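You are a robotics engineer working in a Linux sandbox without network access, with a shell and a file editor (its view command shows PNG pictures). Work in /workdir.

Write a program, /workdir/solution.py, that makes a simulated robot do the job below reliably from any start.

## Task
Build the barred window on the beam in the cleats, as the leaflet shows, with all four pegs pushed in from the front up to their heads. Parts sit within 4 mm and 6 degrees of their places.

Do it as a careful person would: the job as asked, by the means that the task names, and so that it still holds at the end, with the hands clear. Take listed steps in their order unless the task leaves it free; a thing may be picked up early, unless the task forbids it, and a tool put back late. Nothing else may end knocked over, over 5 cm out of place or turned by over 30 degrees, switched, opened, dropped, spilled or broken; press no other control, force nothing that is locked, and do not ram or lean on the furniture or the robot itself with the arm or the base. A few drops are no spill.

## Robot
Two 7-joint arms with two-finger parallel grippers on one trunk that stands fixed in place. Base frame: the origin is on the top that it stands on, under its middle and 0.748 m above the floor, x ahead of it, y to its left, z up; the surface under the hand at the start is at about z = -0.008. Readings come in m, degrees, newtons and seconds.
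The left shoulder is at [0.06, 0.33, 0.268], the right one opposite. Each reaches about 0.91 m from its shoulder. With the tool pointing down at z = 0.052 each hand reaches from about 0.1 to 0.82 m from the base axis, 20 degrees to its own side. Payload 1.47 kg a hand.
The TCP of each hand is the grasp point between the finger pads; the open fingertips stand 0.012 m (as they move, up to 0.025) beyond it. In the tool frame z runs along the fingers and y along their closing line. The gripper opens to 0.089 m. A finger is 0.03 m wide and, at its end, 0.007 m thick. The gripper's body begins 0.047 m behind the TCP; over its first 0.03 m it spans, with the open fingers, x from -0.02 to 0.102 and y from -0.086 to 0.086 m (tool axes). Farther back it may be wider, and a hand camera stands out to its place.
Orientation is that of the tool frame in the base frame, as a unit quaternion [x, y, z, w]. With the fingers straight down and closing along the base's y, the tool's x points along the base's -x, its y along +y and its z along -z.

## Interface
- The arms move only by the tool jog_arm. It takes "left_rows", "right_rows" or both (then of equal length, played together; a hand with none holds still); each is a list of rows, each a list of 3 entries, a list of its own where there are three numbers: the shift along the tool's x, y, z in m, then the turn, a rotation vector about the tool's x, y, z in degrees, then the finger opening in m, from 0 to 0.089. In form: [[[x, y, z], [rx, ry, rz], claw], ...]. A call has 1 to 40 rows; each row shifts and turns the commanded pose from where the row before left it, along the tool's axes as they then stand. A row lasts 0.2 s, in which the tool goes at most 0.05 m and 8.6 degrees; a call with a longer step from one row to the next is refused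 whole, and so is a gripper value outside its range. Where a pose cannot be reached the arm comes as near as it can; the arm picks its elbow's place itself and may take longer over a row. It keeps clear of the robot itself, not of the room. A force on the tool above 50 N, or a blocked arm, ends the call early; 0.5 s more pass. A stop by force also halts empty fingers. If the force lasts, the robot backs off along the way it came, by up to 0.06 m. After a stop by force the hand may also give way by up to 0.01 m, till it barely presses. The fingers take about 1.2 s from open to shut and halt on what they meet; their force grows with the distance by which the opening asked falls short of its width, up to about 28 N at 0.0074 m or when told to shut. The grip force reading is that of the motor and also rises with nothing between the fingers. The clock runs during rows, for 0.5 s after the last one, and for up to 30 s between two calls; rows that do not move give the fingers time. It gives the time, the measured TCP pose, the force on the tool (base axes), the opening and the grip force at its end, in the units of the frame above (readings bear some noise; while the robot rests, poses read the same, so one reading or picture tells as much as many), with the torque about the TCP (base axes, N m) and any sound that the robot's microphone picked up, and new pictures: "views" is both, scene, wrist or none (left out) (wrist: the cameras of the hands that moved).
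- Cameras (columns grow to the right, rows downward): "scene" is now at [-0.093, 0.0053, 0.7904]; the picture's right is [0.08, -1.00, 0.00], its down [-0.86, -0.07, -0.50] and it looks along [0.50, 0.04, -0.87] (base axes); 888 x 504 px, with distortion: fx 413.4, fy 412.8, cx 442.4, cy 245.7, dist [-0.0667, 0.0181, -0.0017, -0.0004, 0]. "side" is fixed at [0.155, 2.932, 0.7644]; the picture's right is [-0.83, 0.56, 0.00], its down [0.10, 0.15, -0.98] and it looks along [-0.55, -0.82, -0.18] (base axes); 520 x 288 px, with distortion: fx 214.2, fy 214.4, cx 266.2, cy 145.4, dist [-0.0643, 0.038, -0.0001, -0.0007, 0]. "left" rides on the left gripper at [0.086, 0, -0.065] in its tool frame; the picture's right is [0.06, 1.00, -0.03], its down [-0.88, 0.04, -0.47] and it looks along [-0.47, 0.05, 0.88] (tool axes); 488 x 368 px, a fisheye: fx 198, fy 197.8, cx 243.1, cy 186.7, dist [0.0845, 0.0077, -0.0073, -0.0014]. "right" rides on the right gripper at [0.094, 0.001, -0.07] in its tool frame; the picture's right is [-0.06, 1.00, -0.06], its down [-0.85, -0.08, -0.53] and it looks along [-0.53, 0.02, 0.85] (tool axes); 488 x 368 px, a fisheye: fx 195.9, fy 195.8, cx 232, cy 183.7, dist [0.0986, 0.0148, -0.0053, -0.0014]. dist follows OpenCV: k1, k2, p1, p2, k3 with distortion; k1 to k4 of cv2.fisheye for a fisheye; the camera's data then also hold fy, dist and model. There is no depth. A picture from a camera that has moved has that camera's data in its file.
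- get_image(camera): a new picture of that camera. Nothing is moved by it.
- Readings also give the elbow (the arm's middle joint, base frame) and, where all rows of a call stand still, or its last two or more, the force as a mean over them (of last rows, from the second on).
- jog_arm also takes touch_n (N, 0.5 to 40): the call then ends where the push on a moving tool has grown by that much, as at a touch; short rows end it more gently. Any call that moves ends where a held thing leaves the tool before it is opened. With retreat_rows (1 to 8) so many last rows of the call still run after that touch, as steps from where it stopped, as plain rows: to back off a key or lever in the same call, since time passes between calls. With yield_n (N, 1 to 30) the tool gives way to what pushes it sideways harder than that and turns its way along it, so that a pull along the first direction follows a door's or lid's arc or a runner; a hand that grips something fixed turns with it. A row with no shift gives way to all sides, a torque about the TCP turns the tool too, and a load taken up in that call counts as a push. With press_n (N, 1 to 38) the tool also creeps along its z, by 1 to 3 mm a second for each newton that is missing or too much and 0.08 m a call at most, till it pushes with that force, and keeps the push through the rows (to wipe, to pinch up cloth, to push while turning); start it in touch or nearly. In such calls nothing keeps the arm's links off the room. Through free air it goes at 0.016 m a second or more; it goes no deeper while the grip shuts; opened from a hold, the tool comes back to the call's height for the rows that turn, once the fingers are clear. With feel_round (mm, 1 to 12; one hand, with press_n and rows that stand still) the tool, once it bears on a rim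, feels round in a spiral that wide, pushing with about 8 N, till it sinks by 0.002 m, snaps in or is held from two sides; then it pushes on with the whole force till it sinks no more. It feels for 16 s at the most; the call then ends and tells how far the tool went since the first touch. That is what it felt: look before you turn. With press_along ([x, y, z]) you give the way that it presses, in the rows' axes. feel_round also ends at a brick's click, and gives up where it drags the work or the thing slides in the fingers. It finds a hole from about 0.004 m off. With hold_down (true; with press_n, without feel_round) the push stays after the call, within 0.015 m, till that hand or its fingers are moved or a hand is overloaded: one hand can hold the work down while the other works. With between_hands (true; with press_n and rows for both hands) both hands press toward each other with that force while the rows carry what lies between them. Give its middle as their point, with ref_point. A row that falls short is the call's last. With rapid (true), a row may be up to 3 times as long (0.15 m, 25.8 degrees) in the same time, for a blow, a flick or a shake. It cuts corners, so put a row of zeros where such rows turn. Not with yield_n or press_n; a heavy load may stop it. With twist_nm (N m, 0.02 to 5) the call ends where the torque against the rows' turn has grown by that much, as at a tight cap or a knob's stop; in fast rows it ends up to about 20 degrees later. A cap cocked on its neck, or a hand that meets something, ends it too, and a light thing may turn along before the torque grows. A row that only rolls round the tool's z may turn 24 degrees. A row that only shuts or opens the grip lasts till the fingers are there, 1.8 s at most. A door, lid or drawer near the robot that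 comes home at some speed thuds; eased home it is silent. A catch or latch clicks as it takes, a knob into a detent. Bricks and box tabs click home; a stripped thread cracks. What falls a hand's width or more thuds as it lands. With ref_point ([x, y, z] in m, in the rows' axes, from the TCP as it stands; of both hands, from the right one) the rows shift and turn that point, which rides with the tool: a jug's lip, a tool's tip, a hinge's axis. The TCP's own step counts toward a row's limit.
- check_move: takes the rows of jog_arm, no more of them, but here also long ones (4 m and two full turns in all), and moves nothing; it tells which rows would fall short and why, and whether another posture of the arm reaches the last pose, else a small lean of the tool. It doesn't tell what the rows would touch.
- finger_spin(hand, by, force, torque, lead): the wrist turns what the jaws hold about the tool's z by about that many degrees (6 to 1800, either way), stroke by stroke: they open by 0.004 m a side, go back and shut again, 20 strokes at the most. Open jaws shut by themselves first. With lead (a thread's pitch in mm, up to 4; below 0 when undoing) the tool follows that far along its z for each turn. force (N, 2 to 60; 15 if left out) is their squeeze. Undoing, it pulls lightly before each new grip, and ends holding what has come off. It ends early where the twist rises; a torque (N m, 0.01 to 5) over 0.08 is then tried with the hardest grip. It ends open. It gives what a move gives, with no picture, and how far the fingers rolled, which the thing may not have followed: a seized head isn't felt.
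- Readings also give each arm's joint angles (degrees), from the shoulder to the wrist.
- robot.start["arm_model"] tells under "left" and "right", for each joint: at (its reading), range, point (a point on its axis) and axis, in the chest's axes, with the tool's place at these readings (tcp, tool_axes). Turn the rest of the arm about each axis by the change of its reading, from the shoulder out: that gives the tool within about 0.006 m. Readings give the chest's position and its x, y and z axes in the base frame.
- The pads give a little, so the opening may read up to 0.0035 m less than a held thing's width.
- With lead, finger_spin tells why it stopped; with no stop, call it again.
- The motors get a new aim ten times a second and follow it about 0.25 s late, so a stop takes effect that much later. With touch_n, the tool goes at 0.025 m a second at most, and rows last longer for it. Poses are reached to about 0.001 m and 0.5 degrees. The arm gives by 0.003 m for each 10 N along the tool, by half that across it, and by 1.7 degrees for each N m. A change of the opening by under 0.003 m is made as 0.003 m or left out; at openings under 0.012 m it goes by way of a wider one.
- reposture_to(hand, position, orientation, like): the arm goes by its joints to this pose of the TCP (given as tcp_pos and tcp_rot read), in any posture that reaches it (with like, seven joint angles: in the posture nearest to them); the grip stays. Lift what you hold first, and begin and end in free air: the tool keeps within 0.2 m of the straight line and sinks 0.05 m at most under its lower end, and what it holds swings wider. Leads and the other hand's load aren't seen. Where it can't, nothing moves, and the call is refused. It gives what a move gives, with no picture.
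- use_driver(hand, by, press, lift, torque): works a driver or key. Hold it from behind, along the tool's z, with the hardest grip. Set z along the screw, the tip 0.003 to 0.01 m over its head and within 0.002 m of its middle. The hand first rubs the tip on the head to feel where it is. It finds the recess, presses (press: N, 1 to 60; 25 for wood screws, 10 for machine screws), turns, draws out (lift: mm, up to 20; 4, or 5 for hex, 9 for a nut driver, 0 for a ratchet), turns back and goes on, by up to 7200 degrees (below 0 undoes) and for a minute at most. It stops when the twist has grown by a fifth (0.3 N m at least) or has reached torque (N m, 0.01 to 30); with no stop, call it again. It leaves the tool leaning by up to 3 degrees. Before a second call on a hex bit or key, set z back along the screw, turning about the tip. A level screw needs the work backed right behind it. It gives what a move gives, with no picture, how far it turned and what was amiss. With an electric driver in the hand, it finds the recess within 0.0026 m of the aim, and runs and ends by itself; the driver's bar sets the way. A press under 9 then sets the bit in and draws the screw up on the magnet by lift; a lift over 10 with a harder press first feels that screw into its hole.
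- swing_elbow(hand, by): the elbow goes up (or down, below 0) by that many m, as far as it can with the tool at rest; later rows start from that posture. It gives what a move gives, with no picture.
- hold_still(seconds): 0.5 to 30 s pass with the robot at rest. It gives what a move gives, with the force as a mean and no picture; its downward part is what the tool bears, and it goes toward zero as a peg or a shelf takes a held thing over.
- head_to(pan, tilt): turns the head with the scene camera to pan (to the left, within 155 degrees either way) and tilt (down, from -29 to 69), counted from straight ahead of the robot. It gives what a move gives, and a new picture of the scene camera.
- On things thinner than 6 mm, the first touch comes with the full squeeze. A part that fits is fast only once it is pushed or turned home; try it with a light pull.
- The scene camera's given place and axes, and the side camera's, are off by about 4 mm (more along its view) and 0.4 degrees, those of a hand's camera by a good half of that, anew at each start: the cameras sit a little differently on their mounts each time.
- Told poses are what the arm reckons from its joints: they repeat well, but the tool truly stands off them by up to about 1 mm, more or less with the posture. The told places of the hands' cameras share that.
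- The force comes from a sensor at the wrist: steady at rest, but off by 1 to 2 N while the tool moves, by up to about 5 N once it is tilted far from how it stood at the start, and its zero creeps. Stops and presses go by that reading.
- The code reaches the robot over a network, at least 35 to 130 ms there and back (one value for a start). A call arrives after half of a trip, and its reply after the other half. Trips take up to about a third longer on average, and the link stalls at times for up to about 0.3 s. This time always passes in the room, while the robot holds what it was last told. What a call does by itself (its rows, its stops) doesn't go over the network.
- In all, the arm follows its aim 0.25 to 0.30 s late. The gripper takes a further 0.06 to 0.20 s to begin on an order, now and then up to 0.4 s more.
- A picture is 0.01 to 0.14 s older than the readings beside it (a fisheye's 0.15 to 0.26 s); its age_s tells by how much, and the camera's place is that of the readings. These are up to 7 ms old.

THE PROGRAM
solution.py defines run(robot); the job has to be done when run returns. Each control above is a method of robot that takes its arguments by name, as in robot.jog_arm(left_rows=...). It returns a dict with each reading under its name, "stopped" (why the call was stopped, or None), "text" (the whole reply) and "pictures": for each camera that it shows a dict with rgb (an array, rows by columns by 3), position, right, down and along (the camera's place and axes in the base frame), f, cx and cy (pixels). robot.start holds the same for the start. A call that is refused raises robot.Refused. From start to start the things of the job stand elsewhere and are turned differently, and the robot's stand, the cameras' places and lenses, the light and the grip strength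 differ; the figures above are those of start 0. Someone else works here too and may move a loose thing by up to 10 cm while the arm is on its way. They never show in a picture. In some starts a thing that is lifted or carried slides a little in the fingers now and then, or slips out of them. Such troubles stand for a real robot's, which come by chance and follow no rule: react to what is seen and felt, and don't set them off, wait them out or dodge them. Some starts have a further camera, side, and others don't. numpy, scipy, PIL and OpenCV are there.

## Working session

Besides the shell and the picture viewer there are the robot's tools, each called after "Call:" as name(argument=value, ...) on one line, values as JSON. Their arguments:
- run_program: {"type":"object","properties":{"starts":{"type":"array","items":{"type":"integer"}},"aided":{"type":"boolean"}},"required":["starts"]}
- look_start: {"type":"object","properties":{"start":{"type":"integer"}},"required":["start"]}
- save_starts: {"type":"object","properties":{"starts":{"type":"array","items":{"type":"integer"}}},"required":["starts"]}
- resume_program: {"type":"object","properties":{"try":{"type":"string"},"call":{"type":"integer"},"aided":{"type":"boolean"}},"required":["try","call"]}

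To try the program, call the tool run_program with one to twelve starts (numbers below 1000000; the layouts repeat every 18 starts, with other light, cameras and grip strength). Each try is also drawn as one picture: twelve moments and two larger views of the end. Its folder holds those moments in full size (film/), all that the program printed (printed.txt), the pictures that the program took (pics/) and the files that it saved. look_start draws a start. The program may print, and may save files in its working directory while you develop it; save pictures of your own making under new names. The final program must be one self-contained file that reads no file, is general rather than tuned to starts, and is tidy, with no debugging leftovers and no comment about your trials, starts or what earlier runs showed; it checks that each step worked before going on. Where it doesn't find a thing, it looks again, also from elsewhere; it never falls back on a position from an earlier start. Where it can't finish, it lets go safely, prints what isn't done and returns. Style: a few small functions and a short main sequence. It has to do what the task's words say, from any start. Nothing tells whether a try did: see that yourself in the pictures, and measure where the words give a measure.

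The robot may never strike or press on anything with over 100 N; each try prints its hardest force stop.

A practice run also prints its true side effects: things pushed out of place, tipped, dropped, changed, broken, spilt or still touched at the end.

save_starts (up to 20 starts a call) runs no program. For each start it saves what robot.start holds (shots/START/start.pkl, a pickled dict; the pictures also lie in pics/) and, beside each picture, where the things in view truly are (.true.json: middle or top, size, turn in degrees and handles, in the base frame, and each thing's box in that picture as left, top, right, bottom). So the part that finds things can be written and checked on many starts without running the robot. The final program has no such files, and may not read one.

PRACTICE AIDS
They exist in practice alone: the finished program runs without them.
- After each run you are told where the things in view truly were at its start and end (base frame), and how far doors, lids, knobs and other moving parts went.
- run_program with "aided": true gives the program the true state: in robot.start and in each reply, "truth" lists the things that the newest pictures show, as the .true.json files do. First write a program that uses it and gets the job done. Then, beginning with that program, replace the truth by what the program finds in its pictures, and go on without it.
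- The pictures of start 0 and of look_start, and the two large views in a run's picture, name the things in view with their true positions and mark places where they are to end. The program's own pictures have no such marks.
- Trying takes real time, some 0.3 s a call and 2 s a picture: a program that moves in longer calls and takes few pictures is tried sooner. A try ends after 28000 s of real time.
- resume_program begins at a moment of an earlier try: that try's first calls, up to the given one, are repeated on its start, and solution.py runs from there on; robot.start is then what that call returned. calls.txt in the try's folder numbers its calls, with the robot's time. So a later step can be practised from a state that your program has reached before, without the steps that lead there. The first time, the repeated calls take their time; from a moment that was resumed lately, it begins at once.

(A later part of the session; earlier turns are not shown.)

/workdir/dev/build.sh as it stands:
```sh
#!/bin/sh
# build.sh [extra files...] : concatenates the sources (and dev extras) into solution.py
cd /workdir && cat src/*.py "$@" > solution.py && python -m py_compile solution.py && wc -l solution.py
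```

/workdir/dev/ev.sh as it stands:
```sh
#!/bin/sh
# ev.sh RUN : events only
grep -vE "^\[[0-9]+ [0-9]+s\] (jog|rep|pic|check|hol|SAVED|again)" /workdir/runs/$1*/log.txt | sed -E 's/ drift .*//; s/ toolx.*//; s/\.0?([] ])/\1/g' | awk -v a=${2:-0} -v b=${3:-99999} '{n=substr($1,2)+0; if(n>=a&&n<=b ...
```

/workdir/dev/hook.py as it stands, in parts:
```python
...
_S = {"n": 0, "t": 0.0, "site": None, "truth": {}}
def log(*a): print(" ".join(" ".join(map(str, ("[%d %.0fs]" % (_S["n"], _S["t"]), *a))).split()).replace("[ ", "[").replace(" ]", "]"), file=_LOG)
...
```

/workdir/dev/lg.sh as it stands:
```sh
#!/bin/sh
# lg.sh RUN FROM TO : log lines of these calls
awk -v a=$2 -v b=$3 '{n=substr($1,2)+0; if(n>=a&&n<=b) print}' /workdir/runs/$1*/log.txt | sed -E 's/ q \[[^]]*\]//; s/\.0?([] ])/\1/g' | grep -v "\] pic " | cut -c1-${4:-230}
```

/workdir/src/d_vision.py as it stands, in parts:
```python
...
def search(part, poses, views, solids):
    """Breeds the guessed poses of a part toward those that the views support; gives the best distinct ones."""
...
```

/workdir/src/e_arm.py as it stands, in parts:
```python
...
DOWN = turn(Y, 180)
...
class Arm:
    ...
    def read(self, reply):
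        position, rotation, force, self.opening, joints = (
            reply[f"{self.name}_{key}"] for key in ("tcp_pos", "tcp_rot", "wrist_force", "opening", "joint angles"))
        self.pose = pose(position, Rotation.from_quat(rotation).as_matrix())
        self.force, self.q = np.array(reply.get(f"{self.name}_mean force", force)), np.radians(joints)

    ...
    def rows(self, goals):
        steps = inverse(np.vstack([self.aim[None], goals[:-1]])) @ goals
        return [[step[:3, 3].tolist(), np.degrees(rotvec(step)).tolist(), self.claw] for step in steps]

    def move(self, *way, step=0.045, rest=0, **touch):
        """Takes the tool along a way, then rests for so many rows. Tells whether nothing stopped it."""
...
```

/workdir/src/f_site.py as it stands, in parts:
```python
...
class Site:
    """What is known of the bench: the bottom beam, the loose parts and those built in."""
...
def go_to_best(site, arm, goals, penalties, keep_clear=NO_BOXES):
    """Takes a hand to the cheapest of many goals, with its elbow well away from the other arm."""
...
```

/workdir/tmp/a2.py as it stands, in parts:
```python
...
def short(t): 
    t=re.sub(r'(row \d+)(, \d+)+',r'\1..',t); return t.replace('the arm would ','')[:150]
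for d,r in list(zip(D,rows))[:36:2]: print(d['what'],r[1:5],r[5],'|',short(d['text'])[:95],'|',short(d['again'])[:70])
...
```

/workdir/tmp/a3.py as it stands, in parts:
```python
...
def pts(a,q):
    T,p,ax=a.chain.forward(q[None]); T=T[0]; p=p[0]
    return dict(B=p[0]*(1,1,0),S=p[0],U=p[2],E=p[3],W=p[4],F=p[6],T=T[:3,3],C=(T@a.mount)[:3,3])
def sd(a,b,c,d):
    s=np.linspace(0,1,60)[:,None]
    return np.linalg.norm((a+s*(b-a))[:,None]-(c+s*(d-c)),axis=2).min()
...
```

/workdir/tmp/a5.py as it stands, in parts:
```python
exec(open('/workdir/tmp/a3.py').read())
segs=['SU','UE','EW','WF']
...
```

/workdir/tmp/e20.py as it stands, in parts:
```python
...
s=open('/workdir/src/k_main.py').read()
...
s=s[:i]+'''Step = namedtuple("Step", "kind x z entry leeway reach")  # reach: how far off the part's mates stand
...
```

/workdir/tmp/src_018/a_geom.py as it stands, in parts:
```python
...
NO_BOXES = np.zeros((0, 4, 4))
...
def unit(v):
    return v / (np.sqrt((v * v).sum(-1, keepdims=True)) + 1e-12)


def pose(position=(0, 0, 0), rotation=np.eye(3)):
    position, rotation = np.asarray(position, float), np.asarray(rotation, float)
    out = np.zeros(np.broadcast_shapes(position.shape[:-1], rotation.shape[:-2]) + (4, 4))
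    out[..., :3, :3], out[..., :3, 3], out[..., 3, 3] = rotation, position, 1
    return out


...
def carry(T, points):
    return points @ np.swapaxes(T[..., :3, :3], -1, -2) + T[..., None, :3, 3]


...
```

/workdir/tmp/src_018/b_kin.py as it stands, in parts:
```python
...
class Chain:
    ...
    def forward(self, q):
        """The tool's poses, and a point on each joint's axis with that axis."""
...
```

```bash
cd /workdir && cat > tmp/probe.py <<'E'

LIMIT = 1e9
import re
def run(robot):
    site = Site(robot); L, R = site.arms; site.keep_out = NO_BOXES
    def ask(arm, by, n):
        t = robot.check_move(**{f"{arm.name}_rows": arm.rows(pose(np.arange(1, n + 1)[:, None] / n * by) @ arm.aim)}).get(f"{arm.name} hand would fall short")
        if not t: return "ok"
        m = re.search(r"\(row (\d+): (?:the arm would )?(?:meet the )?([^;]*); short by ([\d.]+)", t)
        return "%s@%d%s" % (m[2][:7], 1000 * (int(m[1]) / n * np.linalg.norm(by) - float(m[3])), "!" if "no clear" in t else "")
    def go(arm, T): go_to_best(site, arm, T[None], np.zeros(1))
    for park in ((0.1, -0.75, 0.4), (0.45, -0.5, 0.4)):
        go(R, pose(park) @ DOWN)
        go(L, pose((0.25, -0.05, 0.3)) @ DOWN); L.move(pose((0.25, -0.05, 0.08)) @ DOWN)
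        d = unit((R.chain.shoulder - L.aim[:3, 3]) * (1, 1, 0))
        print("other", np.degrees(R.q).round())
        for k in range(14):
            W = L.chain.forward(L.q[None])[1][0, 4]
            print(round(1000 * np.linalg.norm((R.chain.shoulder - L.pose[:3, 3])[:2])), round(1000 * np.linalg.norm(R.chain.shoulder - W)), [ask(L, s * d, n) for s, n in ((0.24, 40), (0.24, 1), (0.1, 40), (0.1, 1), (0.04, 40), (0.04, 1), (0.02, 1))], np.degrees(L.q).round())
            if not L.move(pose(0.02 * d) @ L.aim): print("stopped", _S["last"]["stopped"]); break
        L.move(pose((0.25, -0.05, 0.08)) @ DOWN, pose((0.25, -0.05, 0.3)) @ DOWN, pose((0.3, 0.2, 0.35)) @ DOWN)
E
dev/build.sh tmp/probe.py dev/hook.py
```

```text
1682 solution.py
```

Call:
run_program(starts=[0], aided=true)

```text
start 0: the program ran to its end; ended at 5 s after 3 calls; force stops 1, the hardest at 62 N; side effects: none; picture: runs/023_start0/film.png
truly, at the start (base frame, m): teak window post middle [0.41, -0.361, 0.014], turned 97.0 degrees; teak window post middle [0.457, -0.246, 0.098], turned -16.0 degrees; grey window bar middle [0.192, 0.405, 0.094], turned 6.0 degrees; grey window bar middle [0.251, 0.413, 0.094], turned -21.0 degrees; grey window bar middle [0.311, 0.421, 0.094], turned -139.0 degrees; grey window bar middle [0.2, 0.341, 0.094], turned 45.0 degrees; grey window bar middle [0.26, 0.349, 0.094], turned 179.0 degrees; grey window bar middle [0.32, 0.357, 0.094], turned 177.0 degrees; black bar collar middle [0.186, -0.09, 0.013], turned 59.0 degrees; black bar collar middle [0.226, -0.157, 0.021], turned -131.0 degrees; black tie strap middle [0.432, 0.22, 0.017], turned 113.0 degrees; black bar collar middle [0.245, -0.309, 0.021], turned -7.0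 degrees; black bar collar middle [0.29, -0.33, 0.021], turned -52.0 degrees; black tie strap middle [0.467, -0.064, 0.017], turned -74.0 degrees; teak top beam middle [0.381, 0.06, 0.019], turned 99.0 degrees; bamboo peg middle [0.214, 0.146, 0.008], turned -140.0 degrees
truly, at the end (base frame, m): teak window post middle [0.41, -0.361, 0.014], turned 97.0 degrees; teak window post middle [0.457, -0.246, 0.098], turned -16.0 degrees; grey window bar middle [0.192, 0.405, 0.094], turned 6.0 degrees; grey window bar middle [0.251, 0.413, 0.094], turned -21.0 degrees; grey window bar middle [0.311, 0.421, 0.094], turned -139.0 degrees; grey window bar middle [0.2, 0.341, 0.094], turned 45.0 degrees; grey window bar middle [0.26, 0.349, 0.094], turned 179.0 degrees; grey window bar middle [0.32, 0.357, 0.094], turned 177.0 degrees; black bar collar middle [0.186, -0.09, 0.013], turned 59.0 degrees; black bar collar middle [0.226, -0.157, 0.021], turned -131.0 degrees; black tie strap middle [0.432, 0.22, 0.017], turned 113.0 degrees; black bar collar middle [0.245, -0.309, 0.021], turned -7.0 degrees; black bar collar middle [0.29, -0.33, 0.021], turned -52.0 degrees; black tie strap middle [0.467, -0.064, 0.017], turned -74.0 degrees; teak top beam middle [0.381, 0.06, 0.019], turned 99.0 degrees; bamboo peg middle [0.214, 0.146, 0.008], turned -140.0 degrees
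on.py", line 1669, in g
    return f(self, *a, **k)
  File "solution.py", line 755, in reposture
    raise Trouble("the arm was stopped on its way")
<run_path>.Trouble: the arm was stopped on its way

built 0 calls 3 robot 5s real 3s cpu 0s
```

```bash
cd /workdir && sed -i 's/(0.1, -0.75, 0.4), (0.45, -0.5, 0.4)/(0.5, -0.4, 0.4), (0.25, -0.58, 0.4)/' tmp/probe.py && dev/build.sh tmp/probe.py dev/hook.py
```

```text
1682 solution.py
```

Call:
run_program(starts=[0], aided=true)

```text
start 0: the program ran to its end; ended at 68 s after 207 calls; force stops 0; side effects: none; picture: runs/024_start0/film.png
truly, at the start (base frame, m): teak window post middle [0.41, -0.361, 0.014], turned 97.0 degrees; teak window post middle [0.457, -0.246, 0.098], turned -16.0 degrees; grey window bar middle [0.192, 0.405, 0.094], turned 6.0 degrees; grey window bar middle [0.251, 0.413, 0.094], turned -21.0 degrees; grey window bar middle [0.311, 0.421, 0.094], turned -139.0 degrees; grey window bar middle [0.2, 0.341, 0.094], turned 45.0 degrees; grey window bar middle [0.26, 0.349, 0.094], turned 179.0 degrees; grey window bar middle [0.32, 0.357, 0.094], turned 177.0 degrees; black bar collar middle [0.186, -0.09, 0.013], turned 59.0 degrees; black bar collar middle [0.226, -0.157, 0.021], turned -131.0 degrees; black tie strap middle [0.432, 0.22, 0.017], turned 113.0 degrees; black bar collar middle [0.245, -0.309, 0.021], turned -7.0 degrees; black bar collar middle [0.29, -0.33, 0.021], turned -52.0 degrees; black tie strap middle [0.467, -0.064, 0.017], turned -74.0 degrees; teak top beam middle [0.381, 0.06, 0.019], turned 99.0 degrees; bamboo peg middle [0.214, 0.146, 0.008], turned -140.0 degrees
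truly, at the end (base frame, m): teak window post middle [0.41, -0.361, 0.014], turned 97.0 degrees; teak window post middle [0.457, -0.246, 0.098], turned -16.0 degrees; grey window bar middle [0.192, 0.405, 0.094], turned 6.0 degrees; grey window bar middle [0.251, 0.413, 0.094], turned -21.0 degrees; grey window bar middle [0.311, 0.421, 0.094], turned -139.0 degrees; grey window bar middle [0.2, 0.341, 0.094], turned 45.0 degrees; grey window bar middle [0.26, 0.349, 0.094], turned 179.0 degrees; grey window bar middle [0.32, 0.357, 0.094], turned 177.0 degrees; black bar collar middle [0.186, -0.09, 0.013], turned 59.0 degrees; black bar collar middle [0.226, -0.157, 0.021], turned -131.0 degrees; black tie strap middle [0.432, 0.22, 0.017], turned 113.0 degrees; black bar collar middle [0.245, -0.309, 0.021], turned -7.0 degrees; black bar collar middle [0.29, -0.33, 0.021], turned -52.0 degrees; black tie strap middle [0.467, -0.064, 0.017], turned -74.0 degrees; teak top beam middle [0.381, 0.06, 0.019], turned 99.0 degrees; bamboo peg middle [0.214, 0.146, 0.008], turned -140.0 degrees
319 ["robot's@125!", "robot's@125!", 'ok', 'ok', 'ok', 'ok', 'ok'] [  58.   13.   14.  128.   -5.   40. -105.]
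239 302 ["robot's@107!", "robot's@105!", 'ok', 'ok', 'ok', 'ok', 'ok'] [  60.   15.   15.  125.   -6.   41. -102.]
219 285 ["robot's@85!", "robot's@86!", 'ok', "robot's@85!", 'ok', 'ok', 'ok'] [  61.   17.   15.  122.   -6.   42. -100.]
199 267 ["robot's@66!", "robot's@65!", 'ok', "robot's@66!", 'ok', 'ok', 'ok'] [ 62.  20.  15. 119.  -7.  43. -98.]
179 249 ["robot's@47!", "robot's@45!", 'ok', "robot's@46!", 'ok', 'ok', 'ok'] [ 67.  22.  13. 115.  -6.  44. -97.]
159 231 ["robot's@26!", "robot's@26!", 'ok', "robot's@26!", 'ok', "robot's@26!", 'ok'] [ 68.  24.  13. 112.  -7.  45. -95.]
140 214 ["robot's@6!", "robot's@6!", 'ok', "robot's@5!", 'ok', "robot's@6!", "robot's@7!"] [ 70.  26.  13. 108.  -8.  46. -93.]
131 207 ["robot's@0!", "robot's@0!", 'ok', "robot's@0!", 'ok', "robot's@0!", "robot's@0!"] [ 70.  27.  14. 107.  -8.  47. -92.]
stopped None
other [  53.  -71.  -38.  110.  -46.  126. -174.]
339 387 ["robot's@204!", "robot's@206!", 'ok', 'ok', 'ok', 'ok', 'ok'] [  53.    6.   10.  137.   -2.   37. -115.]
319 371 ["robot's@185!", "robot's@186!", 'ok', 'ok', 'ok', 'ok', 'ok'] [  54.    7.   11.  135.   -2.   38. -112.]
299 353 ["robot's@167!", "robot's@165!", 'ok', 'ok', 'ok', 'ok', 'ok'] [  56.    9.   12.  133.   -3.   38. -110.]
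279 337 ["robot's@145!", "robot's@146!", 'ok', 'ok', 'ok', 'ok', 'ok'] [  57.   11.   13.  130.   -4.   39. -107.]
259 319 ["robot's@126!", "robot's@126!", 'ok', 'ok', 'ok', 'ok', 'ok'] [  58.   13.   14.  128.   -5.   40. -104.]
239 302 ["robot's@107!", "robot's@105!", 'ok', 'ok', 'ok', 'ok', 'ok'] [  60.   15.   14.  125.   -6.   41. -102.]
220 285 ["robot's@86!", "robot's@86!", 'ok', "robot's@86!", 'ok', 'ok', 'ok'] [  61.   17.   15.  122.   -6.   42. -100.]
200 268 ["robot's@66!", "robot's@66!", 'ok', "robot's@66!", 'ok', 'ok', 'ok'] [ 63.  19.  15. 119.  -7.  43. -97.]
180 250 ["robot's@47!", "robot's@47!", 'ok', "robot's@46!", 'ok', 'ok', 'ok'] [ 66.  22.  13. 116.  -7.  44. -96.]
159 231 ["robot's@29!", "robot's@26!", 'ok', "robot's@27!", 'ok', "robot's@26!", 'ok'] [ 68.  24.  14. 112.  -8.  45. -94.]
139 213 ["robot's@6!", "robot's@6!", 'ok', "robot's@7!", 'ok', "robot's@6!", "robot's@7!"] [ 69.  26.  14. 108.  -8.  46. -92.]
132 207 ["robot's@0!", "robot's@0!", 'ok', "robot's@0!", 'ok', "robot's@0!", "robot's@0!"] [ 70.  27.  14. 107.  -9.  47. -92.]
stopped None
built 0 calls 207 robot 68s real 53s cpu 1s
```

```bash
cd /workdir && cat > tmp/a4.py <<'E'
exec(open('/workdir/tmp/a3.py').read())
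segs=['BS','SU','UE','EW','WF','FT','CC']
out=[]
L=open('runs/022_start0/log.txt').read().split('\n')+open('runs/022_start1/log.txt').read().split('\n')
for p in [p for p in P if p['why']=='arm']:
    A,B=pts(p['arm'],p['q']),pts(p['o'],p['qo'])
    ds=sorted((sd(A[s[0]],A[s[1]],B[t[0]],B[t[1]]),s+'-'+t) for s in segs for t in segs)
    out.append((ds[0][0],p,A,B))
for d,p,A,B in sorted(out,key=lambda o:-o[0])[:5]:
    print(round(d,3),p['arm'].name,np.degrees(p['q']).round(),np.degrees(p['qo']).round())
    for X_ in (A,B): print('  ',' '.join('%s%s'%(k,(v*1000).round().astype(int).tolist()) for k,v in X_.items() if k in 'EWFTC'))
    key='q ['+' '.join(str(int(x)) for x in np.degrees(p['q']).round())+']'
    for i,l in enumerate(L):
        if key in l: print('  ',re.sub(r'(, \d+)+','',L[i-1])[:200]); print('  ',l[:120])
E
OMP_NUM_THREADS=1 python tmp/a4.py
```

```text
0.236 right [ 50.  24.  36. 120. -47.  77. 111.] [-15. -24.   4. 114.   1.  90.  58.]
   E[137, -189, 518] W[117, 94, 311] F[149, 111, 193] T[226, 48, 81] C[270, 93, 179]
   E[-9, 309, 557] W[327, 375, 634] F[401, 390, 537] T[401, 390, 387] C[431, 470, 452]
   [1104 1578s] check right ['right hand would fall short: row 10 (row 10: the arm would meet the other arm; short by 0.006 m and 0.0 degrees; no clear posture reaches th']
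   [1105 1580s] jog right 3 p [2.8 -73.3 81.3] t42 e [-0.9 -0.2 0.] [0.3 -0. -0.1] F [0.3 0.3 0.9] M [-0.1 0.08 -0.03] w 20
0.23 left [ 83.  20.   2. 118. -42.  81.  29.] [   8.  -15.   -5.  106.   -1.   88. -119.]
   E[76, 179, 524] W[97, -104, 318] F[153, -113, 208] T[246, -39, 117] C[233, -145, 125]
   E[35, -337, 564] W[379, -320, 634] F[455, -315, 537] T[455, -315, 387] C[406, -236, 457]
   [826 1207s] check left ['left hand would fall short: row 11 (row 11: the arm would meet the other arm; short by 0.006 m and 0.0 degrees; no clear posture reaches the las']
   [827 1208s] jog left 3 p [91.2 -65.3 116.3] t52 e [-1.9 2.1 -0.2] [0.2 0.1 0.3] F [-2.3 -2.2 -2.] M [0.26 -0.14 -0.3] w 
0.212 right [ 80.  19.  -2. 113. -22.  62.  73.] [-29.  -7.   6.  98.   1.  89.  -1.]
   E[87, -189, 529] W[156, 111, 361] F[187, 161, 253] T[231, 124, 114] C[297, 170, 198]
   E[76, 333, 565] W[394, 467, 635] F[463, 497, 537] T[463, 496, 388] C[542, 528, 453]
   [432 670s] check right ['right hand would fall short: row 14 (row 14: the arm would meet the other arm; short by 0.004 m and 0.0 degrees; no clear posture reaches the last pose from']
   [433 672s] jog right 4 p [-70.9 -58.3 113.7] t23 e [0.2 0.2 0.1] [0. 0.1 -0.3] F [0.4 -0.1 0.2] M [0.01 0.04 0.] w 20.0 
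0.206 right [  82.   23.   -2.  112.   -4.   72. -142.] [-15. -24.   4. 114.   1.  90.  58.]
   E[84, -170, 518] W[138, 122, 331] F[149, 145, 210] T[150, 76, 77] C[82, 50, 168]
   E[-9, 309, 557] W[327, 375, 634] F[401, 390, 537] T[401, 390, 387] C[431, 470, 452]
   [1056 1508s] check right ['right hand would fall short: row 15 (row 15: the arm would meet the other arm; short by 0.005 m and 0.0 degrees; no clear posture reaches the last pose from her']
   [1057 1510s] jog right 4 p [-35.5 -145.2 76.3] t27 e [1.3 0.3 0.1] [0.1 0.1 0.] F [0.3 0.1 0.9] M [0. 0.09 -0.02] w 20.0
0.201 right [ 77.  16.   8. 123. -49.  54. -80.] [-15. -24.   4. 114.   1.  90.  58.]
   E[82, -203, 536] W[104, 83, 333] F[132, 143, 229] T[218, 133, 107] C[104, 107, 114]
   E[-9, 309, 557] W[327, 375, 634] F[401, 390, 537] T[401, 390, 387] C[431, 470, 452]
   [1077 1536s] check right ['right hand would fall short: row 15 (row 15: the arm would meet the other arm; short by 0.006 m and 0.0 degrees; no clear posture reaches the last pose from her']
   [1078 1538s] jog right 4 p [-82.8 -69.7 106.2] t35 e [-0.2 0.1 -0.7] [-0.1 0.1 -0.1] F [0.4 0.1 0.8] M [-0.12 0.04 0.02]
```

```bash
cd /workdir && cat > tmp/a6.py <<'E'
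exec(open('/workdir/tmp/a3.py').read())
from scipy.optimize import least_squares
# capsules: moving arm vs fixed capsules; fit radii
def caps(a,q,x):
    T,p,ax=a.chain.forward(q[None]); T=T[0]; p=p[0]; ax=ax[0]; t=lambda *v: carry(T,np.array([v],float))[0]
    C=(T@a.mount)
    return dict(sh=(p[0]-x['shA']*ax[1],p[0]+x['shB']*ax[1]),up=(p[0],p[2]),el=(p[3]-x['elA']*ax[3],p[3]+x['elB']*ax[3]),fore=(p[4]-0.3*ax[4]*np.sign((p[4]-p[3])@ax[4]),p[4]),wr=(p[4]-x['wrA']*ax[5],p[4]+x['wrB']*ax[5]),
        l7=(t(0,0,-0.1),t(0,0,-x['l7L'])),kn=(t(0,-x['knY'],-0.06),t(0,x['knY'],-0.06)),fi=(t(0,0,0),t(0,0,-0.05)),cam=(C[:3,3]-0.015*C[:3,2],t(0.03,0,-0.1)))
s=np.linspace(0,1,25)[:,None]
def dist(A,B):
    a=A[0]+s*(A[1]-A[0]); d=B[1]-B[0]; u=np.clip((a-B[0])@d/(d@d+1e-12),0,1)
    return np.linalg.norm(a-B[0]-u[:,None]*d,axis=1).min()
x0=dict(shA=.04,shB=.04,elA=.04,elB=.04,wrA=.03,wrB=.03,l7L=.26,knY=.04,sh=.055,up=.05,el=.05,fore=.045,wr=.04,l7=.045,kn=.03,fi=.025,cam=.022,col=.06,mast=.05,mx=0,ml=-.1,marg=.01,colH=.15)
def gaps(p,x):
    A,B=caps(p['arm'],p['q'],x),caps(p['o'],p['qo'],x); G={}
    if p['why']=='arm':
        for k in list(A)[2:]:
            for j in B: G[k,j]=dist(A[k],B[j])-x[k]-x[j]-x['marg']
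            S=p['o'].chain.shoulder; G[k,'neck']=dist(A[k],(S,S-0.1*Z))-x[k]-x['up']-x['marg']
    else:
        for k in list(A)[1:]:
            G[k,'mast']=dist(A[k],(np.array([x['mx'],0,0]),np.array([x['ml'],0,.75])))-x[k]-x['mast']
            if k not in('up','el'):
                for n,a in(('own',p['arm']),('ocol',p['o'])):
                    S=a.chain.shoulder*(1,1,0); G[k,n]=dist(A[k],(S,S+x['colH']*Z))-x[k]-x['col']
                G[k,'ownsh']=dist(A[k],A['sh'])-x[k]-x['sh']-0.005
    k=min(G,key=G.get); return G[k],k
Q=[p for p in P if p['why']!='free']; names=list(x0); v0=np.array(list(x0.values()))
f=lambda v:np.r_[[gaps(p,dict(zip(names,v)))[0]-0.002 for p in Q],0.15*(v-v0)]
r=least_squares(f,v0,loss='soft_l1',f_scale=0.006,max_nfev=8,diff_step=None); x=dict(zip(names,r.x)); print({k:round(1000*v) for k,v in x.items()})
by=collections.defaultdict(list)
for p in Q: g,k=gaps(p,x); by[k].append(round(1000*g))
for k in sorted(by): print(k,sorted(by[k]))
E
time OMP_NUM_THREADS=1 python tmp/a6.py
```

```text
{'shA': 77, 'shB': 74, 'elA': 8, 'elB': 46, 'wrA': 13, 'wrB': -5, 'l7L': 238, 'knY': 38, 'sh': 52, 'up': 48, 'el': 47, 'fore': 1, 'wr': 26, 'l7': 35, 'kn': 26, 'fi': 35, 'cam': 12, 'col': 68, 'mast': 7, 'mx': 40, 'ml': -168, 'marg': 22, 'colH': 194}
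('cam', 'mast') [2, 15]
('cam', 'neck') [-8]
('cam', 'ocol') [2]
('cam', 'own') [2, 10, 12]
('cam', 'ownsh') [1, 2, 3, 5, 9, 17, 20]
('cam', 'sh') [-15, -12, -11, -8, -2, -1, 0, 8]
('cam', 'up') [-12, 7, 46]
('fi', 'mast') [-5, -5, -2, 0, 1, 2, 3, 4, 4, 5, 6, 37]
('fi', 'neck') [9]
('fi', 'ocol') [-7, -2, 2, 3, 5, 6, 6, 8, 9]
('fi', 'own') [-5, -4, -4, -3, -2, -1, -1, 0, 0, 0, 0, 2, 2, 2, 3, 6, 7, 9, 10, 11, 12]
('fi', 'ownsh') [-44, -5, -4, -3, -2, -2, -2, -1, -1, 1, 2, 2, 7, 11]
('fi', 'sh') [-24, -9, 2, 2, 7, 21, 23, 32]
('kn', 'mast') [-3, -1, 1, 5]
('kn', 'ocol') [-4, -1, 5, 7]
('kn', 'own') [-7, -4, -3, -3, -1, -1, -1, -1, 0, 0, 2, 6, 7, 9]
('kn', 'ownsh') [-1, 3, 4, 4, 9]
('kn', 'sh') [8, 9, 23, 30]
('kn', 'up') [7]
('l7', 'el') [2, 2, 3, 5]
('l7', 'fi') [3]
('l7', 'kn') [1]
('l7', 'l7') [2]
('l7', 'mast') [24]
('l7', 'ownsh') [-7, -1, 4, 18]
('l7', 'sh') [-13, -10, -10, -10, -8, -7, -6, -5, -5, -4, -1, -1, 0, 1, 2, 2, 2, 2, 3, 3, 3, 5, 6, 7, 8, 11, 11, 12, 13, 16, 17, 22]
('l7', 'up') [-46, -17, -6, -3, 2, 3, 22, 29]
('wr', 'ownsh') [-4, 2, 5, 23]
real	0m28.499s
user	0m27.773s
sys	0m0.142s
```

```bash
cd /workdir && for s in 36 37 38 39 40 41 44 45; do echo "== $s"; dev/ev.sh 021_start$s 0 99999 | grep -E "PLAN bar|sight bar|\] out |SEEN bar|take bar" | awk '/PLAN bar/{if(buf!="" && hi)print buf; buf="";hi=0; l=$0; sub(/.*tilts/,"",l); sub(/toolx.*/,"",l); buf=substr($1,2) " " $5 " t" l; on=1; next} /take bar/{l=$0; sub(/.*take bar/,"",l); buf=buf " T" l; next} /sight bar/{l=$0; sub(/.*sight bar/,"",l); sub(/drift.*/,"",l); sub(/\[\] dhold/,"",l); buf=buf " S" l; next} /\] out /{if($6<25)buf=buf " OUT " $4; next} /SEEN bar/{l=$0; sub(/.*SEEN bar/,"",l); sub(/\] \[.*/,"]",l); buf=buf " SEEN" l; z=l; sub(/\]/,"",z); n=split(z,a," "); if(a[n]>2.5||a[1]<.42)hi=1} END{if(hi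)print buf}' | sed -E 's/([[ -])0\./\1./g; s/  +/ /g' | cut -c1-330; done
```

```text
== 36
337 left t 0 0 T .66 [.2 .6 -0] .2 S .77 [.4 .7 1] [.4 .1 -0] S .82 [-.2 .1 .4] [0 .2 -0] OUT -.5 SEEN .79 [-.1 .1 11.4] SEEN .8 [-.1 -.2 -.9]
594 left t 0 0 T .47 [.5 .7 -.1] .1 S .68 [-1.7 .5 32.5] [1 0 -0] S .75 [1.1 -.9 -1.4] [-1.1 -4.2 -0] S .81 [35.7 .3 50.4] [.5 .1 .2] S .56 [18.9 -.3 -20] [.2 -27.1 .1] S .56 [1.5 .6 -8.4] [.5 -.2 .2] S .49 [-.3 -.9 -1] [-.1 -.4 -.2] OUT -.4 SEEN .26 [-0 .6 17.9]
784 left t 15 15 T .6 [-0 .5 .1] .1 S .78 [-1.2 1 1.4] [.9 .8 -.3] S .75 [-.7 -.6 1.3] [-.4 .6 .1] OUT 28.3 S .73 [3 -.5 -3.3] [-.2 -.6 .1] S .74 [.1 -.3 -1] [-0 .3 0] OUT -1.7 SEEN .32 [-.9 -3.6 15.3]
== 37
== 38
357 left t 0 0 T .59 [.5 -.2 -.1] .2 S .77 [.6 .4 1.5] [-.1 .2 -0] S .71 [-.4 -.2 .7] [-.1 .3 -0] OUT -1.5 SEEN .67 [-.6 .5 17.6] SEEN .82 [-.1 -.1 .2]
554 left t 0 0 T .57 [.5 .2 -.1] .1 S .79 [.4 .5 1.2] [.3 .1 -0] S .73 [39.8 -.5 27.7] [-.1 .1 -.1] S .68 [-40.6 -.2 -28.3] [-.1 .2 0] S .66 [0 .7 -2.3] [0 .1 -0] S .7 [38.7 .1 28] [.4 -.2 0] S .79 [-38.4 -.4 -25.3] [-.3 .1 -0] S .75 [.5 -.2 .1] [-0 -.3 -0] S .72 [-1 .1 1.2] [.1 .3 0] OUT -.4 SEEN .32 [-.5 -.5 16.6]
== 39
233 left t 0 0 T .55 [-.2 0 .1] .4 S .77 [-.1 .5 -.3] [0 -.4 -0] S .82 [-.2 .3 -.4] [.2 .1 -0] OUT -0 SEEN .72 [-.4 .9 10.5] SEEN .8 [-2.8 1.2 -.1]
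== 40
== 41
167 left t 0 0 T .59 [-.3 -.4 -.1] .2 S .86 [-.1 .5 .8] [.3 .2 -0] S .71 [.5 -.1 -.7] [-.1 -.2 0] OUT -.1 SEEN .81 [-.5 .8 3.7] SEEN .76 [-.1 -.4 -1.3]
231 left t 0 0 T .6 [-.2 -.2 0] .1 S .77 [-.8 .4 1.2] [.4 .6 -0] S .77 [.6 .1 1.5] [.3 -.3 0] OUT -.2 SEEN .82 [-1 .4 12] SEEN .81 [-.2 -.3 -1.4]
381 left t 0 0 T .34 [-2 2.3 -.1] .2 SEEN .28 [-.6 .1 19]
== 44
302 left t 0 0 T .69 [.1 -.7 -.1] .3 S .67 [1 -1.1 -.1] [-.3 1.1 0] S .76 [0 .3 .2] [.2 .1 -0] OUT -.7 SEEN .79 [1 .6 17.9] SEEN .77 [-.3 -.8 .3]
405 left t 0 0 T .62 [.1 .2 .1] .2 S .68 [.5 -1.1 -.2] [-.7 -.1 0] S .66 [.2 .2 .2] [.4 .1 -0] OUT -.9 SEEN .85 [.7 .3 8] SEEN .88 [.6 .2 18.4] SEEN .82 [.4 -0 -.3]
== 45
302 left t 15 15 T .7 [.1 -.3 -.1] .2 S .77 [-2.4 -.5 1.2] [.2 -.3 -.1] S .84 [-.1 -.2 .6] [-0 .2 0] OUT -1.2 SEEN .81 [-.6 1.1 15.2] SEEN .86 [.5 -.9 -.2]
370 left t 0 0 T .66 [-.3 -.6 -.1] .2 S .79 [.2 .6 .9] [-.2 -.3 -0] S .79 [-.2 0 -.8] [-.2 .2 -0] OUT -.5 SEEN .77 [-.1 -.2 17.8] SEEN .86 [-.3 -.5 -.9]
```

```bash
cd /workdir && grep -n "SEEN bar 0.32" runs/021_start38/log.txt | cut -c1-100; N=$(grep "SEEN bar 0.32" runs/021_start38/log.txt | head -1 | sed -E 's/^\[([0-9]+).*/\1/'); dev/lg.sh 021_start38 $((N-14)) $N | cut -c1-170; ls runs/021_start38/c_0[67]* runs/021_start44/c_04*; cat dev/crop.py
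```

```text
628:[678 1216s] SEEN bar 0.32 [-0.5 -0.5 16.6] [-0.2 -0. 0.]
[664 1191s] jog left 1 {'touch_n': 40} p [-51.2 -0.3 174.6] t1 e [3.1 1.4 12.2] [0.3 -1.1 -0.1] F [-0.2 0 15.5] M [0.01 -0.05 0] w 10.7
[665 1192s] jog left 3 {'touch_n': 40} p [-51.9 -0.5 174.2] t0 e [-0.8 -0.1 -0.4] [0 0.1 -0.1] F [-0.3 -0.3 -0.8] M [0.08 -0.05 0.01] w 10.7
[665 1192s] out -0.4 of 19 goal 0 19
[666 1194s] jog left 1 p [-51.9 -0.5 174.3] t0 e [-0.8 -0.1 -0.3] [0 -0 -0.1] F [-0.3 -0.3 -0.2] M [0.06 -0.07 -0.01] w 18.9
[667 1196s] jog left 12 p [-52.1 -0.5 277.4] t0 e [-1 -0.2 -0.2] [0 -0 -0.1] F [-0.4 -0.3 -0.4] M [0.03 -0.06 -0.01] w 19.1
[669 1203s] jog left 25 p [-73.7 72 205] t41 e [-0.7 -0.1 -0.6] [0.2 0.2 0.2] F [1.3 0.7 0.3] M [-0.08 0.17 -0.14] w 18.9
[671 1203s] check right ["right hand would fall short: row 2 (row 2: the arm would meet the robot's body; short by 0.325 m and 0 degrees; another posture of the arm reach
[672 1203s] check right ['right hand would fall short: row 2 (row 2: joint 3, 6 at its end (1 is at the shoulder); short by 0.08 m and 0 degrees; another posture of the a
[674 1208s] jog right 10 p [46.5 -19.6 511.2] t64 e [-0.1 -0.7 -0.2] [-0.1 0 -0.1] F [-1.2 3.2 -1.6] M [-0.02 -0.15 -0.31] w 0.0
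[675 1213s] rep right 0 p [24.9 92 499.1] t27 e [0.5 -0.1 0.1] [-0 -0.1 0.1] F [0.7 1.3 0.9] M [-0.2 0.06 0.09] w 0.0
[677 1216s] jog right 10 p [-42.4 -36 217] t27 e [0.4 -0.3 -0.4] [-0 -0.2 0.2] F [0.7 1.4 0.6] M [-0.22 0.09 0.11] w 0.0
[678 1216s] SEEN bar 0.32 [-0.5 -0.5 16.6] [-0.2 -0 0]
runs/021_start38/c_0678.pkl
runs/021_start44/c_0405.pkl
runs/021_start44/c_0441.pkl
runs/021_start44/c_0472.pkl
# crop.py zoom W H cols dumps... : crops round the first part of each dump
exec(open('/workdir/dev/lib.py').read())
def crops(views,parts,k,w,h,plain=False,at=None):
    ims=[]
    for v in views:
        uv=v.project(carry(parts[0].pose,parts[0].spine(1)) if at is None else at[None])[0][0]
        for ps in ([[]] if plain else [])+[parts]:
            im=cv2.rotate(overlay(v,ps,k,gamma=0.7),cv2.ROTATE_180); im=cv2.rotate(cv2.getRectSubPix(im,(w,h),tuple(map(float,uv*k))),cv2.ROTATE_180)
            cv2.putText(im,'%s %s'%(v.picture.get('n',''),v.arm.name),(5,18),0,0.6,(0,255,255),2); ims.append(im)
    return ims
if __name__=='__main__':
    k,w,h,cols=map(int,sys.argv[1:5]); ims=[]
    for f in sys.argv[5:]:
        views,parts,allp,tools=load_dump(f); ims+=crops(views,parts,k,w,h)
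    sheet(ims,cols)
```

```bash
cd /workdir && dev/lg.sh 021_start38 650 663 | sed -E "s/\{'touch_n': ([0-9]+)\}/T\1/; s/ e \[[^]]*\] \[[^]]*\]//; s/ M \[.*//" | cut -c1-110; OMP_NUM_THREADS=1 python dev/crop.py 3 420 520 4 runs/021_start38/c_0678.pkl runs/021_start44/c_0441.pkl runs/021_start44/c_0472.pkl runs/021_start36/$(ls runs/021_start36 | grep c_03 | sed -n 3p); grep -n "SEEN" runs/021_start44/log.txt | sed -n 6,12p | cut -c1-80;  grep "SEEN" runs/021_start36/log.txt | grep "^\[3"| cut -c1-80
```

```text
[650 1179s] jog left 1 T40 p [-52.4 0.9 187.8] t1 F [-0.4 -0.6 13.3]
[651 1180s] jog left 1 T40 p [-52.4 0.2 187.3] t1 F [-0.3 -0.3 14.4]
[652 1181s] jog left 1 T40 p [-51.8 0.3 185.5] t1 F [-0.2 -0.4 14.7]
[653 1182s] jog left 1 T40 p [-51.8 0.1 185] t1 F [-0.2 -0.6 15.3]
[654 1183s] jog left 1 T40 p [-52.1 0.2 184.6] t1 F [-0.4 -0.5 15.4]
[655 1183s] jog left 1 T40 p [-51.9 -0 184] t1 F [-0.5 -0.3 15.2]
[656 1184s] jog left 1 T40 p [-51.2 0.2 182.1] t1 F [-0.1 -0.6 14.9]
[657 1185s] jog left 1 T40 p [-51.2 0.1 181.2] t1 F [-0.3 -0.7 15.4]
[658 1186s] jog left 1 T40 p [-51.6 -0.3 180.4] t1 F [-0.4 0 14.9]
[659 1187s] jog left 1 T40 p [-51.4 0 178.6] t1 F [-0.4 -0.5 15.2]
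[660 1188s] jog left 1 T40 p [-51.4 -0.1 178.5] t1 F [-0.2 -0.3 15.3]
[661 1188s] jog left 1 T40 p [-51.8 -0.5 176.7] t1 F [-0.5 0 14.6]
[662 1189s] jog left 1 T40 p [-51.4 0.1 176] t1 F [-0.3 -0.4 15.3]
[663 1190s] jog left 1 T40 p [-51.4 0.2 175.5] t1 F [-0.4 -0.1 15.2]
378:[405 676s] SEEN bar 0.81 [-0.2 -0. -1.1] [-0.1 -0.3 -0.]
414:[441 736s] SEEN bar 0.85 [0.7 0.3 8.] [-0.8 0.5 -0.]
440:[472 771s] SEEN bar 0.88 [0.6 0.2 18.4] [0. 0.3 -0.]
466:[503 814s] SEEN bar 0.82 [0.4 -0. -0.3] [0.1 -0. -0.]
504:[542 876s] SEEN bar 0.9 [0.2 0.7 -1.1] [-0.4 0.2 -0.]
538:[575 931s] SEEN bar 0.88 [-0.1 -0. -1.3] [0.2 0.1 0.]
578:[618 1005s] SEEN collar 0.74 [0.1 0.5 0.4] [-0.3 0.2 0.1]
[319 398s] SEEN post 0.82 [0. -0.4 -0.4] [0. -0.1 -0.6]
[379 498s] SEEN bar 0.79 [-0.1 0.1 11.4] [-0.1 -0.1 0.]Traceback (most recent call last):
  File "/workdir/dev/crop.py", line 14, in <module>
    views,parts,allp,tools=load_dump(f); ims+=crops(views,parts,k,w,h)
                           ~~~~~~~~~^^^
  File "<string>", line 31, in load_dump
IsADirectoryError: [Errno 21] Is a directory: 'runs/021_start36/'
```

View /workdir/tmp/m.png

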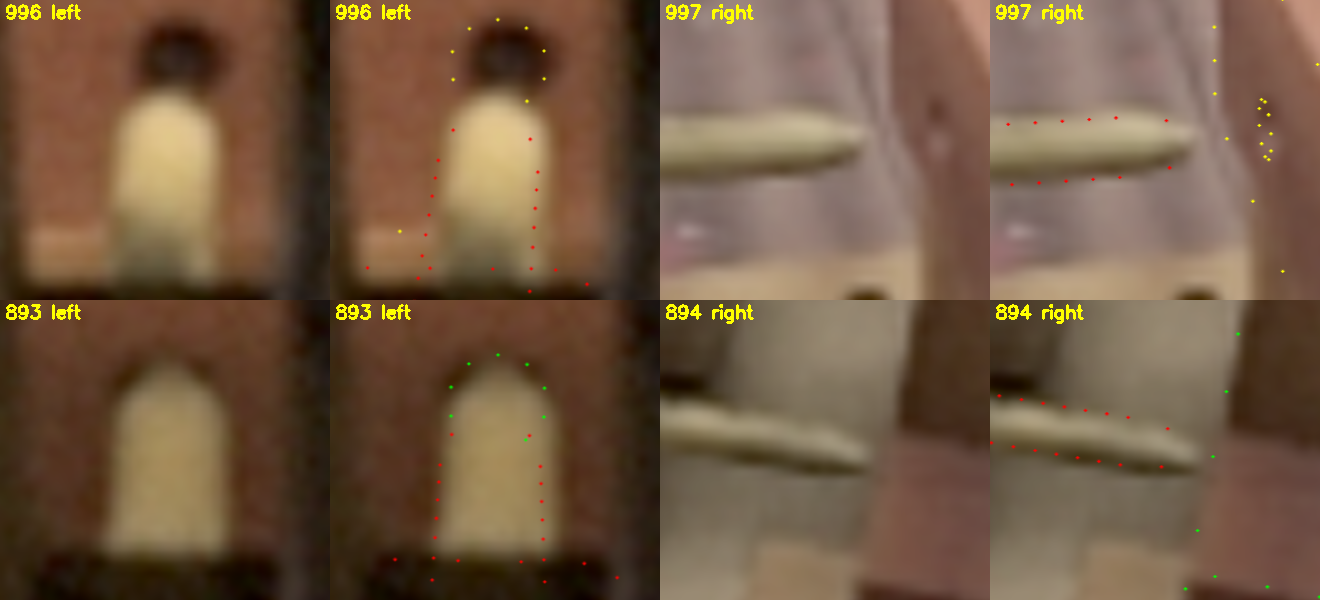

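```bash
cd /workdir && dev/lg.sh 021_start38 641 649 | sed -E "s/\{'touch_n': ([0-9]+)\}/T\1/; s/ e \[[^]]*\] \[[^]]*\]//; s/ M \[.*//" | cut -c1-110; OMP_NUM_THREADS=1 python dev/crop.py 2 330 420 4 runs/021_start38/c_0678.pkl runs/021_start44/c_0441.pkl runs/021_start44/c_0472.pkl runs/021_start36/c_0379.pkl
```

```text
[641 1172s] jog left 1 T40 p [-56 1.9 192.8] t0 F [-0.9 -0.6 3.2]
[642 1173s] jog left 1 T40 p [-56.1 1.9 192.8] t0 F [-0.9 -0.6 7]
[643 1174s] jog left 1 T40 p [-55.1 1.9 192.8] t0 F [-1 -0.8 11]
[644 1174s] jog left 1 T40 p [-52.2 1.6 192.3] t1 F [-0.7 -0.6 14.8]
[645 1175s] jog left 1 T40 p [-52.7 0.4 192.4] t1 F [-0.2 -0.1 15.1]
[646 1176s] jog left 1 T40 p [-53.1 1.6 191.6] t1 F [-0.4 -0.7 15.9]
[647 1177s] jog left 1 T40 p [-53.3 1.8 191.6] t1 F [-0.5 -0.6 16.6]
[648 1178s] jog left 1 T40 p [-52.9 1.7 191.5] t1 F [-0.5 -0.7 16.9]
[649 1178s] jog left 1 T40 p [-52.9 1.7 191.5] t1 F [-0.5 -0.6 17.1]
```

View /workdir/tmp/m.png

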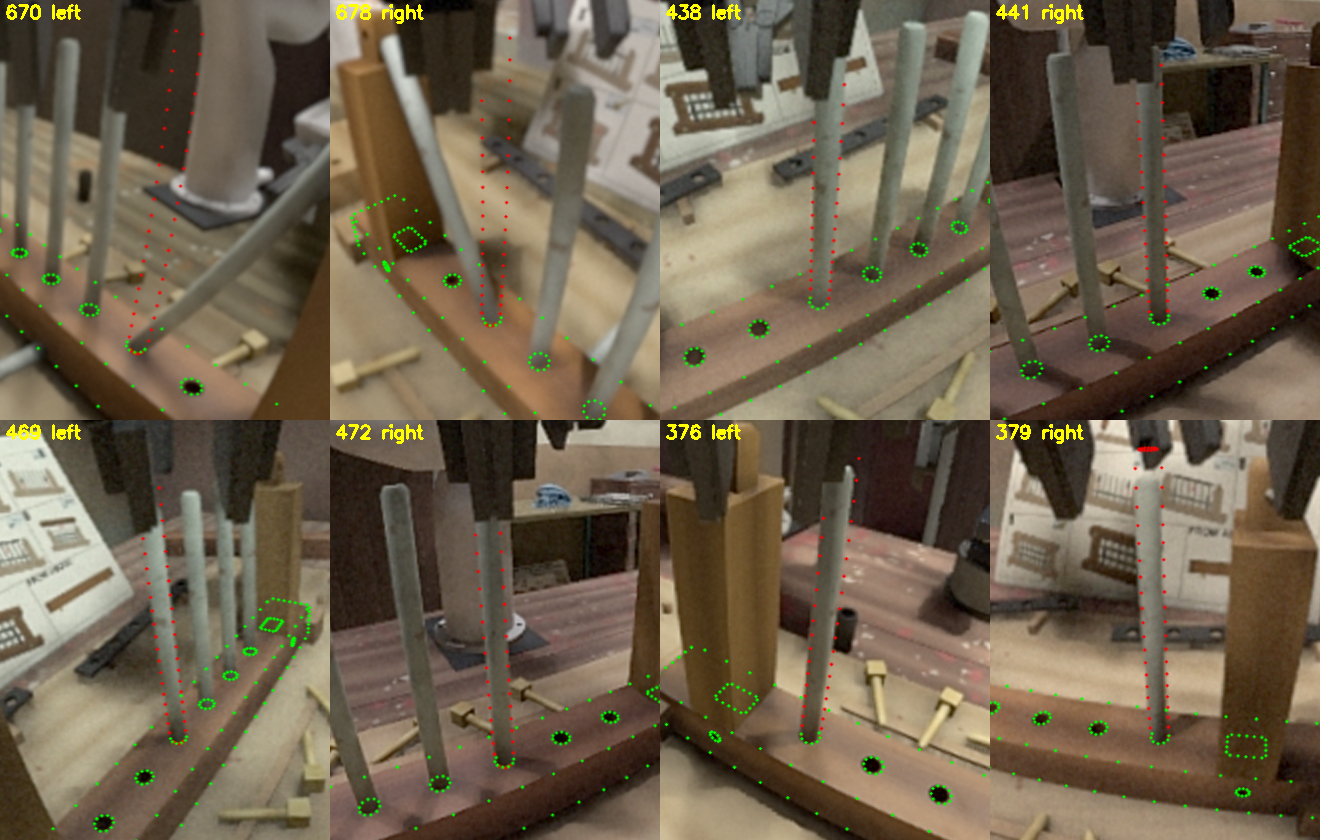

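```bash
cd /workdir && cat > dev/forces.py <<'E'
import re,glob,sys,collections
R=collections.defaultdict(list)
for d in sorted(glob.glob('/workdir/runs/%s*'%sys.argv[1])):
    kind=None; F=[]; row=collections.defaultdict(list)
    try: L=open(d+'/log.txt').readlines()
    except OSError: continue
    for l in L:
        if ' PLAN ' in l: kind=l.split()[3]
        if ' sight ' in l: F=[]
        m=re.search(r"touch_n.* F \[([^\]]*)\]",l)
        if m: f=list(map(float,m[1].split())); F.append(-f[1] if kind=='peg' else f[2])
        m=re.search(r'\] out (\S+) of (\d+) goal (\S+)',l)
        if m and F: row[kind].append('%d%s%s'%(max(F)-F[0]*0,'/%d'%len(F) if len(F)>4 else '','!%d'%float(m[1]) if float(m[1])-float(m[3])>3 else ''))
    for k,v in row.items(): R[k].append(d.split('start')[1]+': '+' '.join(v))
for k,v in R.items(): print(k,' | '.join(v))
E
python dev/forces.py 021
```

```text
post 36: 12/7 16/18 | 37: 13/8 12/10 | 38: 12/5 13/8 | 39: 15/14 15/19 | 40: 15/10 15/10 | 41: 1 6 | 42: 14/10 | 43: 10 18/10!28 18/10 | 44: 10/9 13/10 | 45: 15/10 14/10 | 46: 13/8 | 47: 14/10
bar 36: 0 0 -1 17/10!28 21/23 | 38: 0 0 0 14/10!15 15/10!17 0 17/26 | 39: 0 1 0 0 13/10 0 | 40: -1 0 13/7 0 -1 0 | 41: -1 -1 -1 0 13/10!19 14/10!17 0 4 | 43: -1 -1 1 13/10!19 11/7 | 44: 0 -1 0 0 0 1 | 45: 6 -1 0 0 0 0
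collar 39: 0 0 0 0 | 40: 0 0 0 1 | 41: 0 0 | 44: 0 0 0 0 | 45: 0 0 0 13/10!120 -1
strap 39: -1 4/24 | 40: 0 2 | 44: 0 -1 | 45: 0 2/23
top 39: 13/10 | 40: -2 | 44: -3 | 45: 11/10
peg 39: 7/15 9/16 12/26 4/5 | 45: 8/9 6/12 14/21
```

```bash
cd /workdir && for s in 36 37 38 39 40 41 42 43 44 45 46 47; do grep -H " sight " runs/021_start$s/log.txt | sed -E 's/runs.021_start//; s/.log.txt:\[([0-9]+) [0-9]+s\] sight/ \1/; s/top beam/top/; s/ drift.*//; s/\[\] dhold//; s/[][]//g' | awk '{m=0; for(i=5;i<=10;i++){v=$i<0?-$i:$i; if(v>m)m=v}; if(m>3.5||$4<0.5) printf "%s/%s %s %s [%d %d %d] %d° | ", $1,$2,$3,$4,$5,$6,$7,$9}'; echo; done; tail -5 runs/021_start43/log.txt | cut -c1-200; cat tmp/r3.py
```

```text
36/622 bar 0.68 [-1 0 32] 0° | 36/636 bar 0.75 [1 0 -1] -4° | 36/639 bar 0.81 [35 0 50] 0° | 36/653 bar 0.56 [18 0 -20] -27° | 36/664 bar 0.56 [1 0 -8] 0° | 36/667 bar 0.49 [0 0 -1] 0° | 36/729 bar 0.81 [30 0 34] 0° | 36/738 bar 0.57 [-23 0 -58] 3° | 36/747 bar 0.78 [-11 0 25] -3° | 36/764 bar 0.68 [-8 0 23] -2° | 36/773 bar 0.68 [6 0 -23] 2° | 
37/log.txt:516/923s Traceback (most [0 0 0] 0° | 
38/267 bar 0.66 [40 0 26] 0° | 38/281 bar 0.41 [-24 -1 0] -39° | 38/295 bar 0.43 [6 2 2] -5° | 38/309 bar 0.54 [13 -1 -24] 7° | 38/321 bar 0.52 [6 0 -9] -5° | 38/579 bar 0.73 [39 0 27] 0° | 38/593 bar 0.68 [-40 0 -28] 0° | 38/607 bar 0.7 [38 0 28] 0° | 38/621 bar 0.79 [-38 0 -25] 0° | 

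40/302 bar 0.73 [0 0 8] 0° | 40/305 bar 0.78 [0 0 -8] 0° | 40/650 collar 0.7 [2 0 -1] -4° | 40/653 collar 0.68 [-3 0 0] 5° | 
41/541 bar 0.71 [0 0 3] 0° | 41/544 bar 0.77 [37 -2 50] 0° | 41/561 bar 0.54 [4 0 -30] -38° | 41/575 bar 0.48 [-5 -1 0] 4° | 41/578 bar 0.5 [38 3 -51] 1° | 41/778 collar 0.53 [-5 0 0] 6° | 41/789 collar 0.6 [6 0 0] -6° | 

43/410 bar 0.78 [0 0 24] 0° | 43/553 bar 0.74 [42 0 41] 0° | 43/563 bar 0.52 [12 0 145] -8° | 43/574 bar 0.53 [-17 0 -12] -11° | 43/791 bar 0.69 [0 0 20] -2° | 43/822 bar 0.73 [-1 1 -10] 0° | 

45/463 bar 0.69 [0 0 31] 0° | 45/474 bar 0.7 [2 0 -32] 0° | 45/1134 peg 0.68 [2 0 -5] 0° | 
46/146 post 0.49 [-31 0 -7] 33° | 
47/log.txt:505/993s Traceback (most [0 0 0] 0° | 
[844 1413s] TROUBLE no bar can be gripped
[844 1413s] TROUBLE no bar can be gripped
[844 1413s] TROUBLE no bar can be gripped
[844 1413s] TROUBLE no bar can be gripped
[844 1413s] Traceback (most recent call last): File "solution.py", line 1658, in run try: _run(spy) ~~~~^^^^^ File "solution.py", line 1574, in run persist(site, build_in, step) ~~~~~~~^^^^^^^^^^^^^^^
exec(open('/workdir/dev/replay.py').read())
def resight(run,n,step,state=None,hold=None):
    site=site_at(run,n,state); views,parts,allp,tools=load_dump(glob.glob('runs/%s*/v_%04d.pkl'%(run,n))[0])
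    site.beam,site.loose,site.built=allp[0],[],allp[1:]
    for a in site.arms: a.pose=tools[a.name][0]
    arm=[a for a in site.arms if tools[a.name][1] is not None][0]; arm.hold=tools[arm.name][1] if hold is None else hold; arm.load=parts[0]; h0=arm.hold
    site.view=lambda a:[v for v in views if v.arm.name==a.name][0]
    place=place_of(site,STEPS[step]); seat=sight_in(site,arm,place); return h0,arm.hold,(inverse(place.seat)@seat)[:3,3]
def note(site, views, parts, arm, load, trials, supports, drift): print('%.2f'%trials,end=' ')
if __name__=='__main__':
  for ns,step in (((648,),15),((710,),15),((810,813,816),15),((825,828,831),15),((891,894,897),16),((997,),17)):
    h=None
    for n in ns:
        h,h1,d=resight('019',n,step,'runs/019_start31/state_0936.pkl',h); D=inverse(h)@h1
        print(n,(D[:3,3]*1000).round(1),np.degrees(rotvec(D)).round(1),(d*1000).round(1))
```

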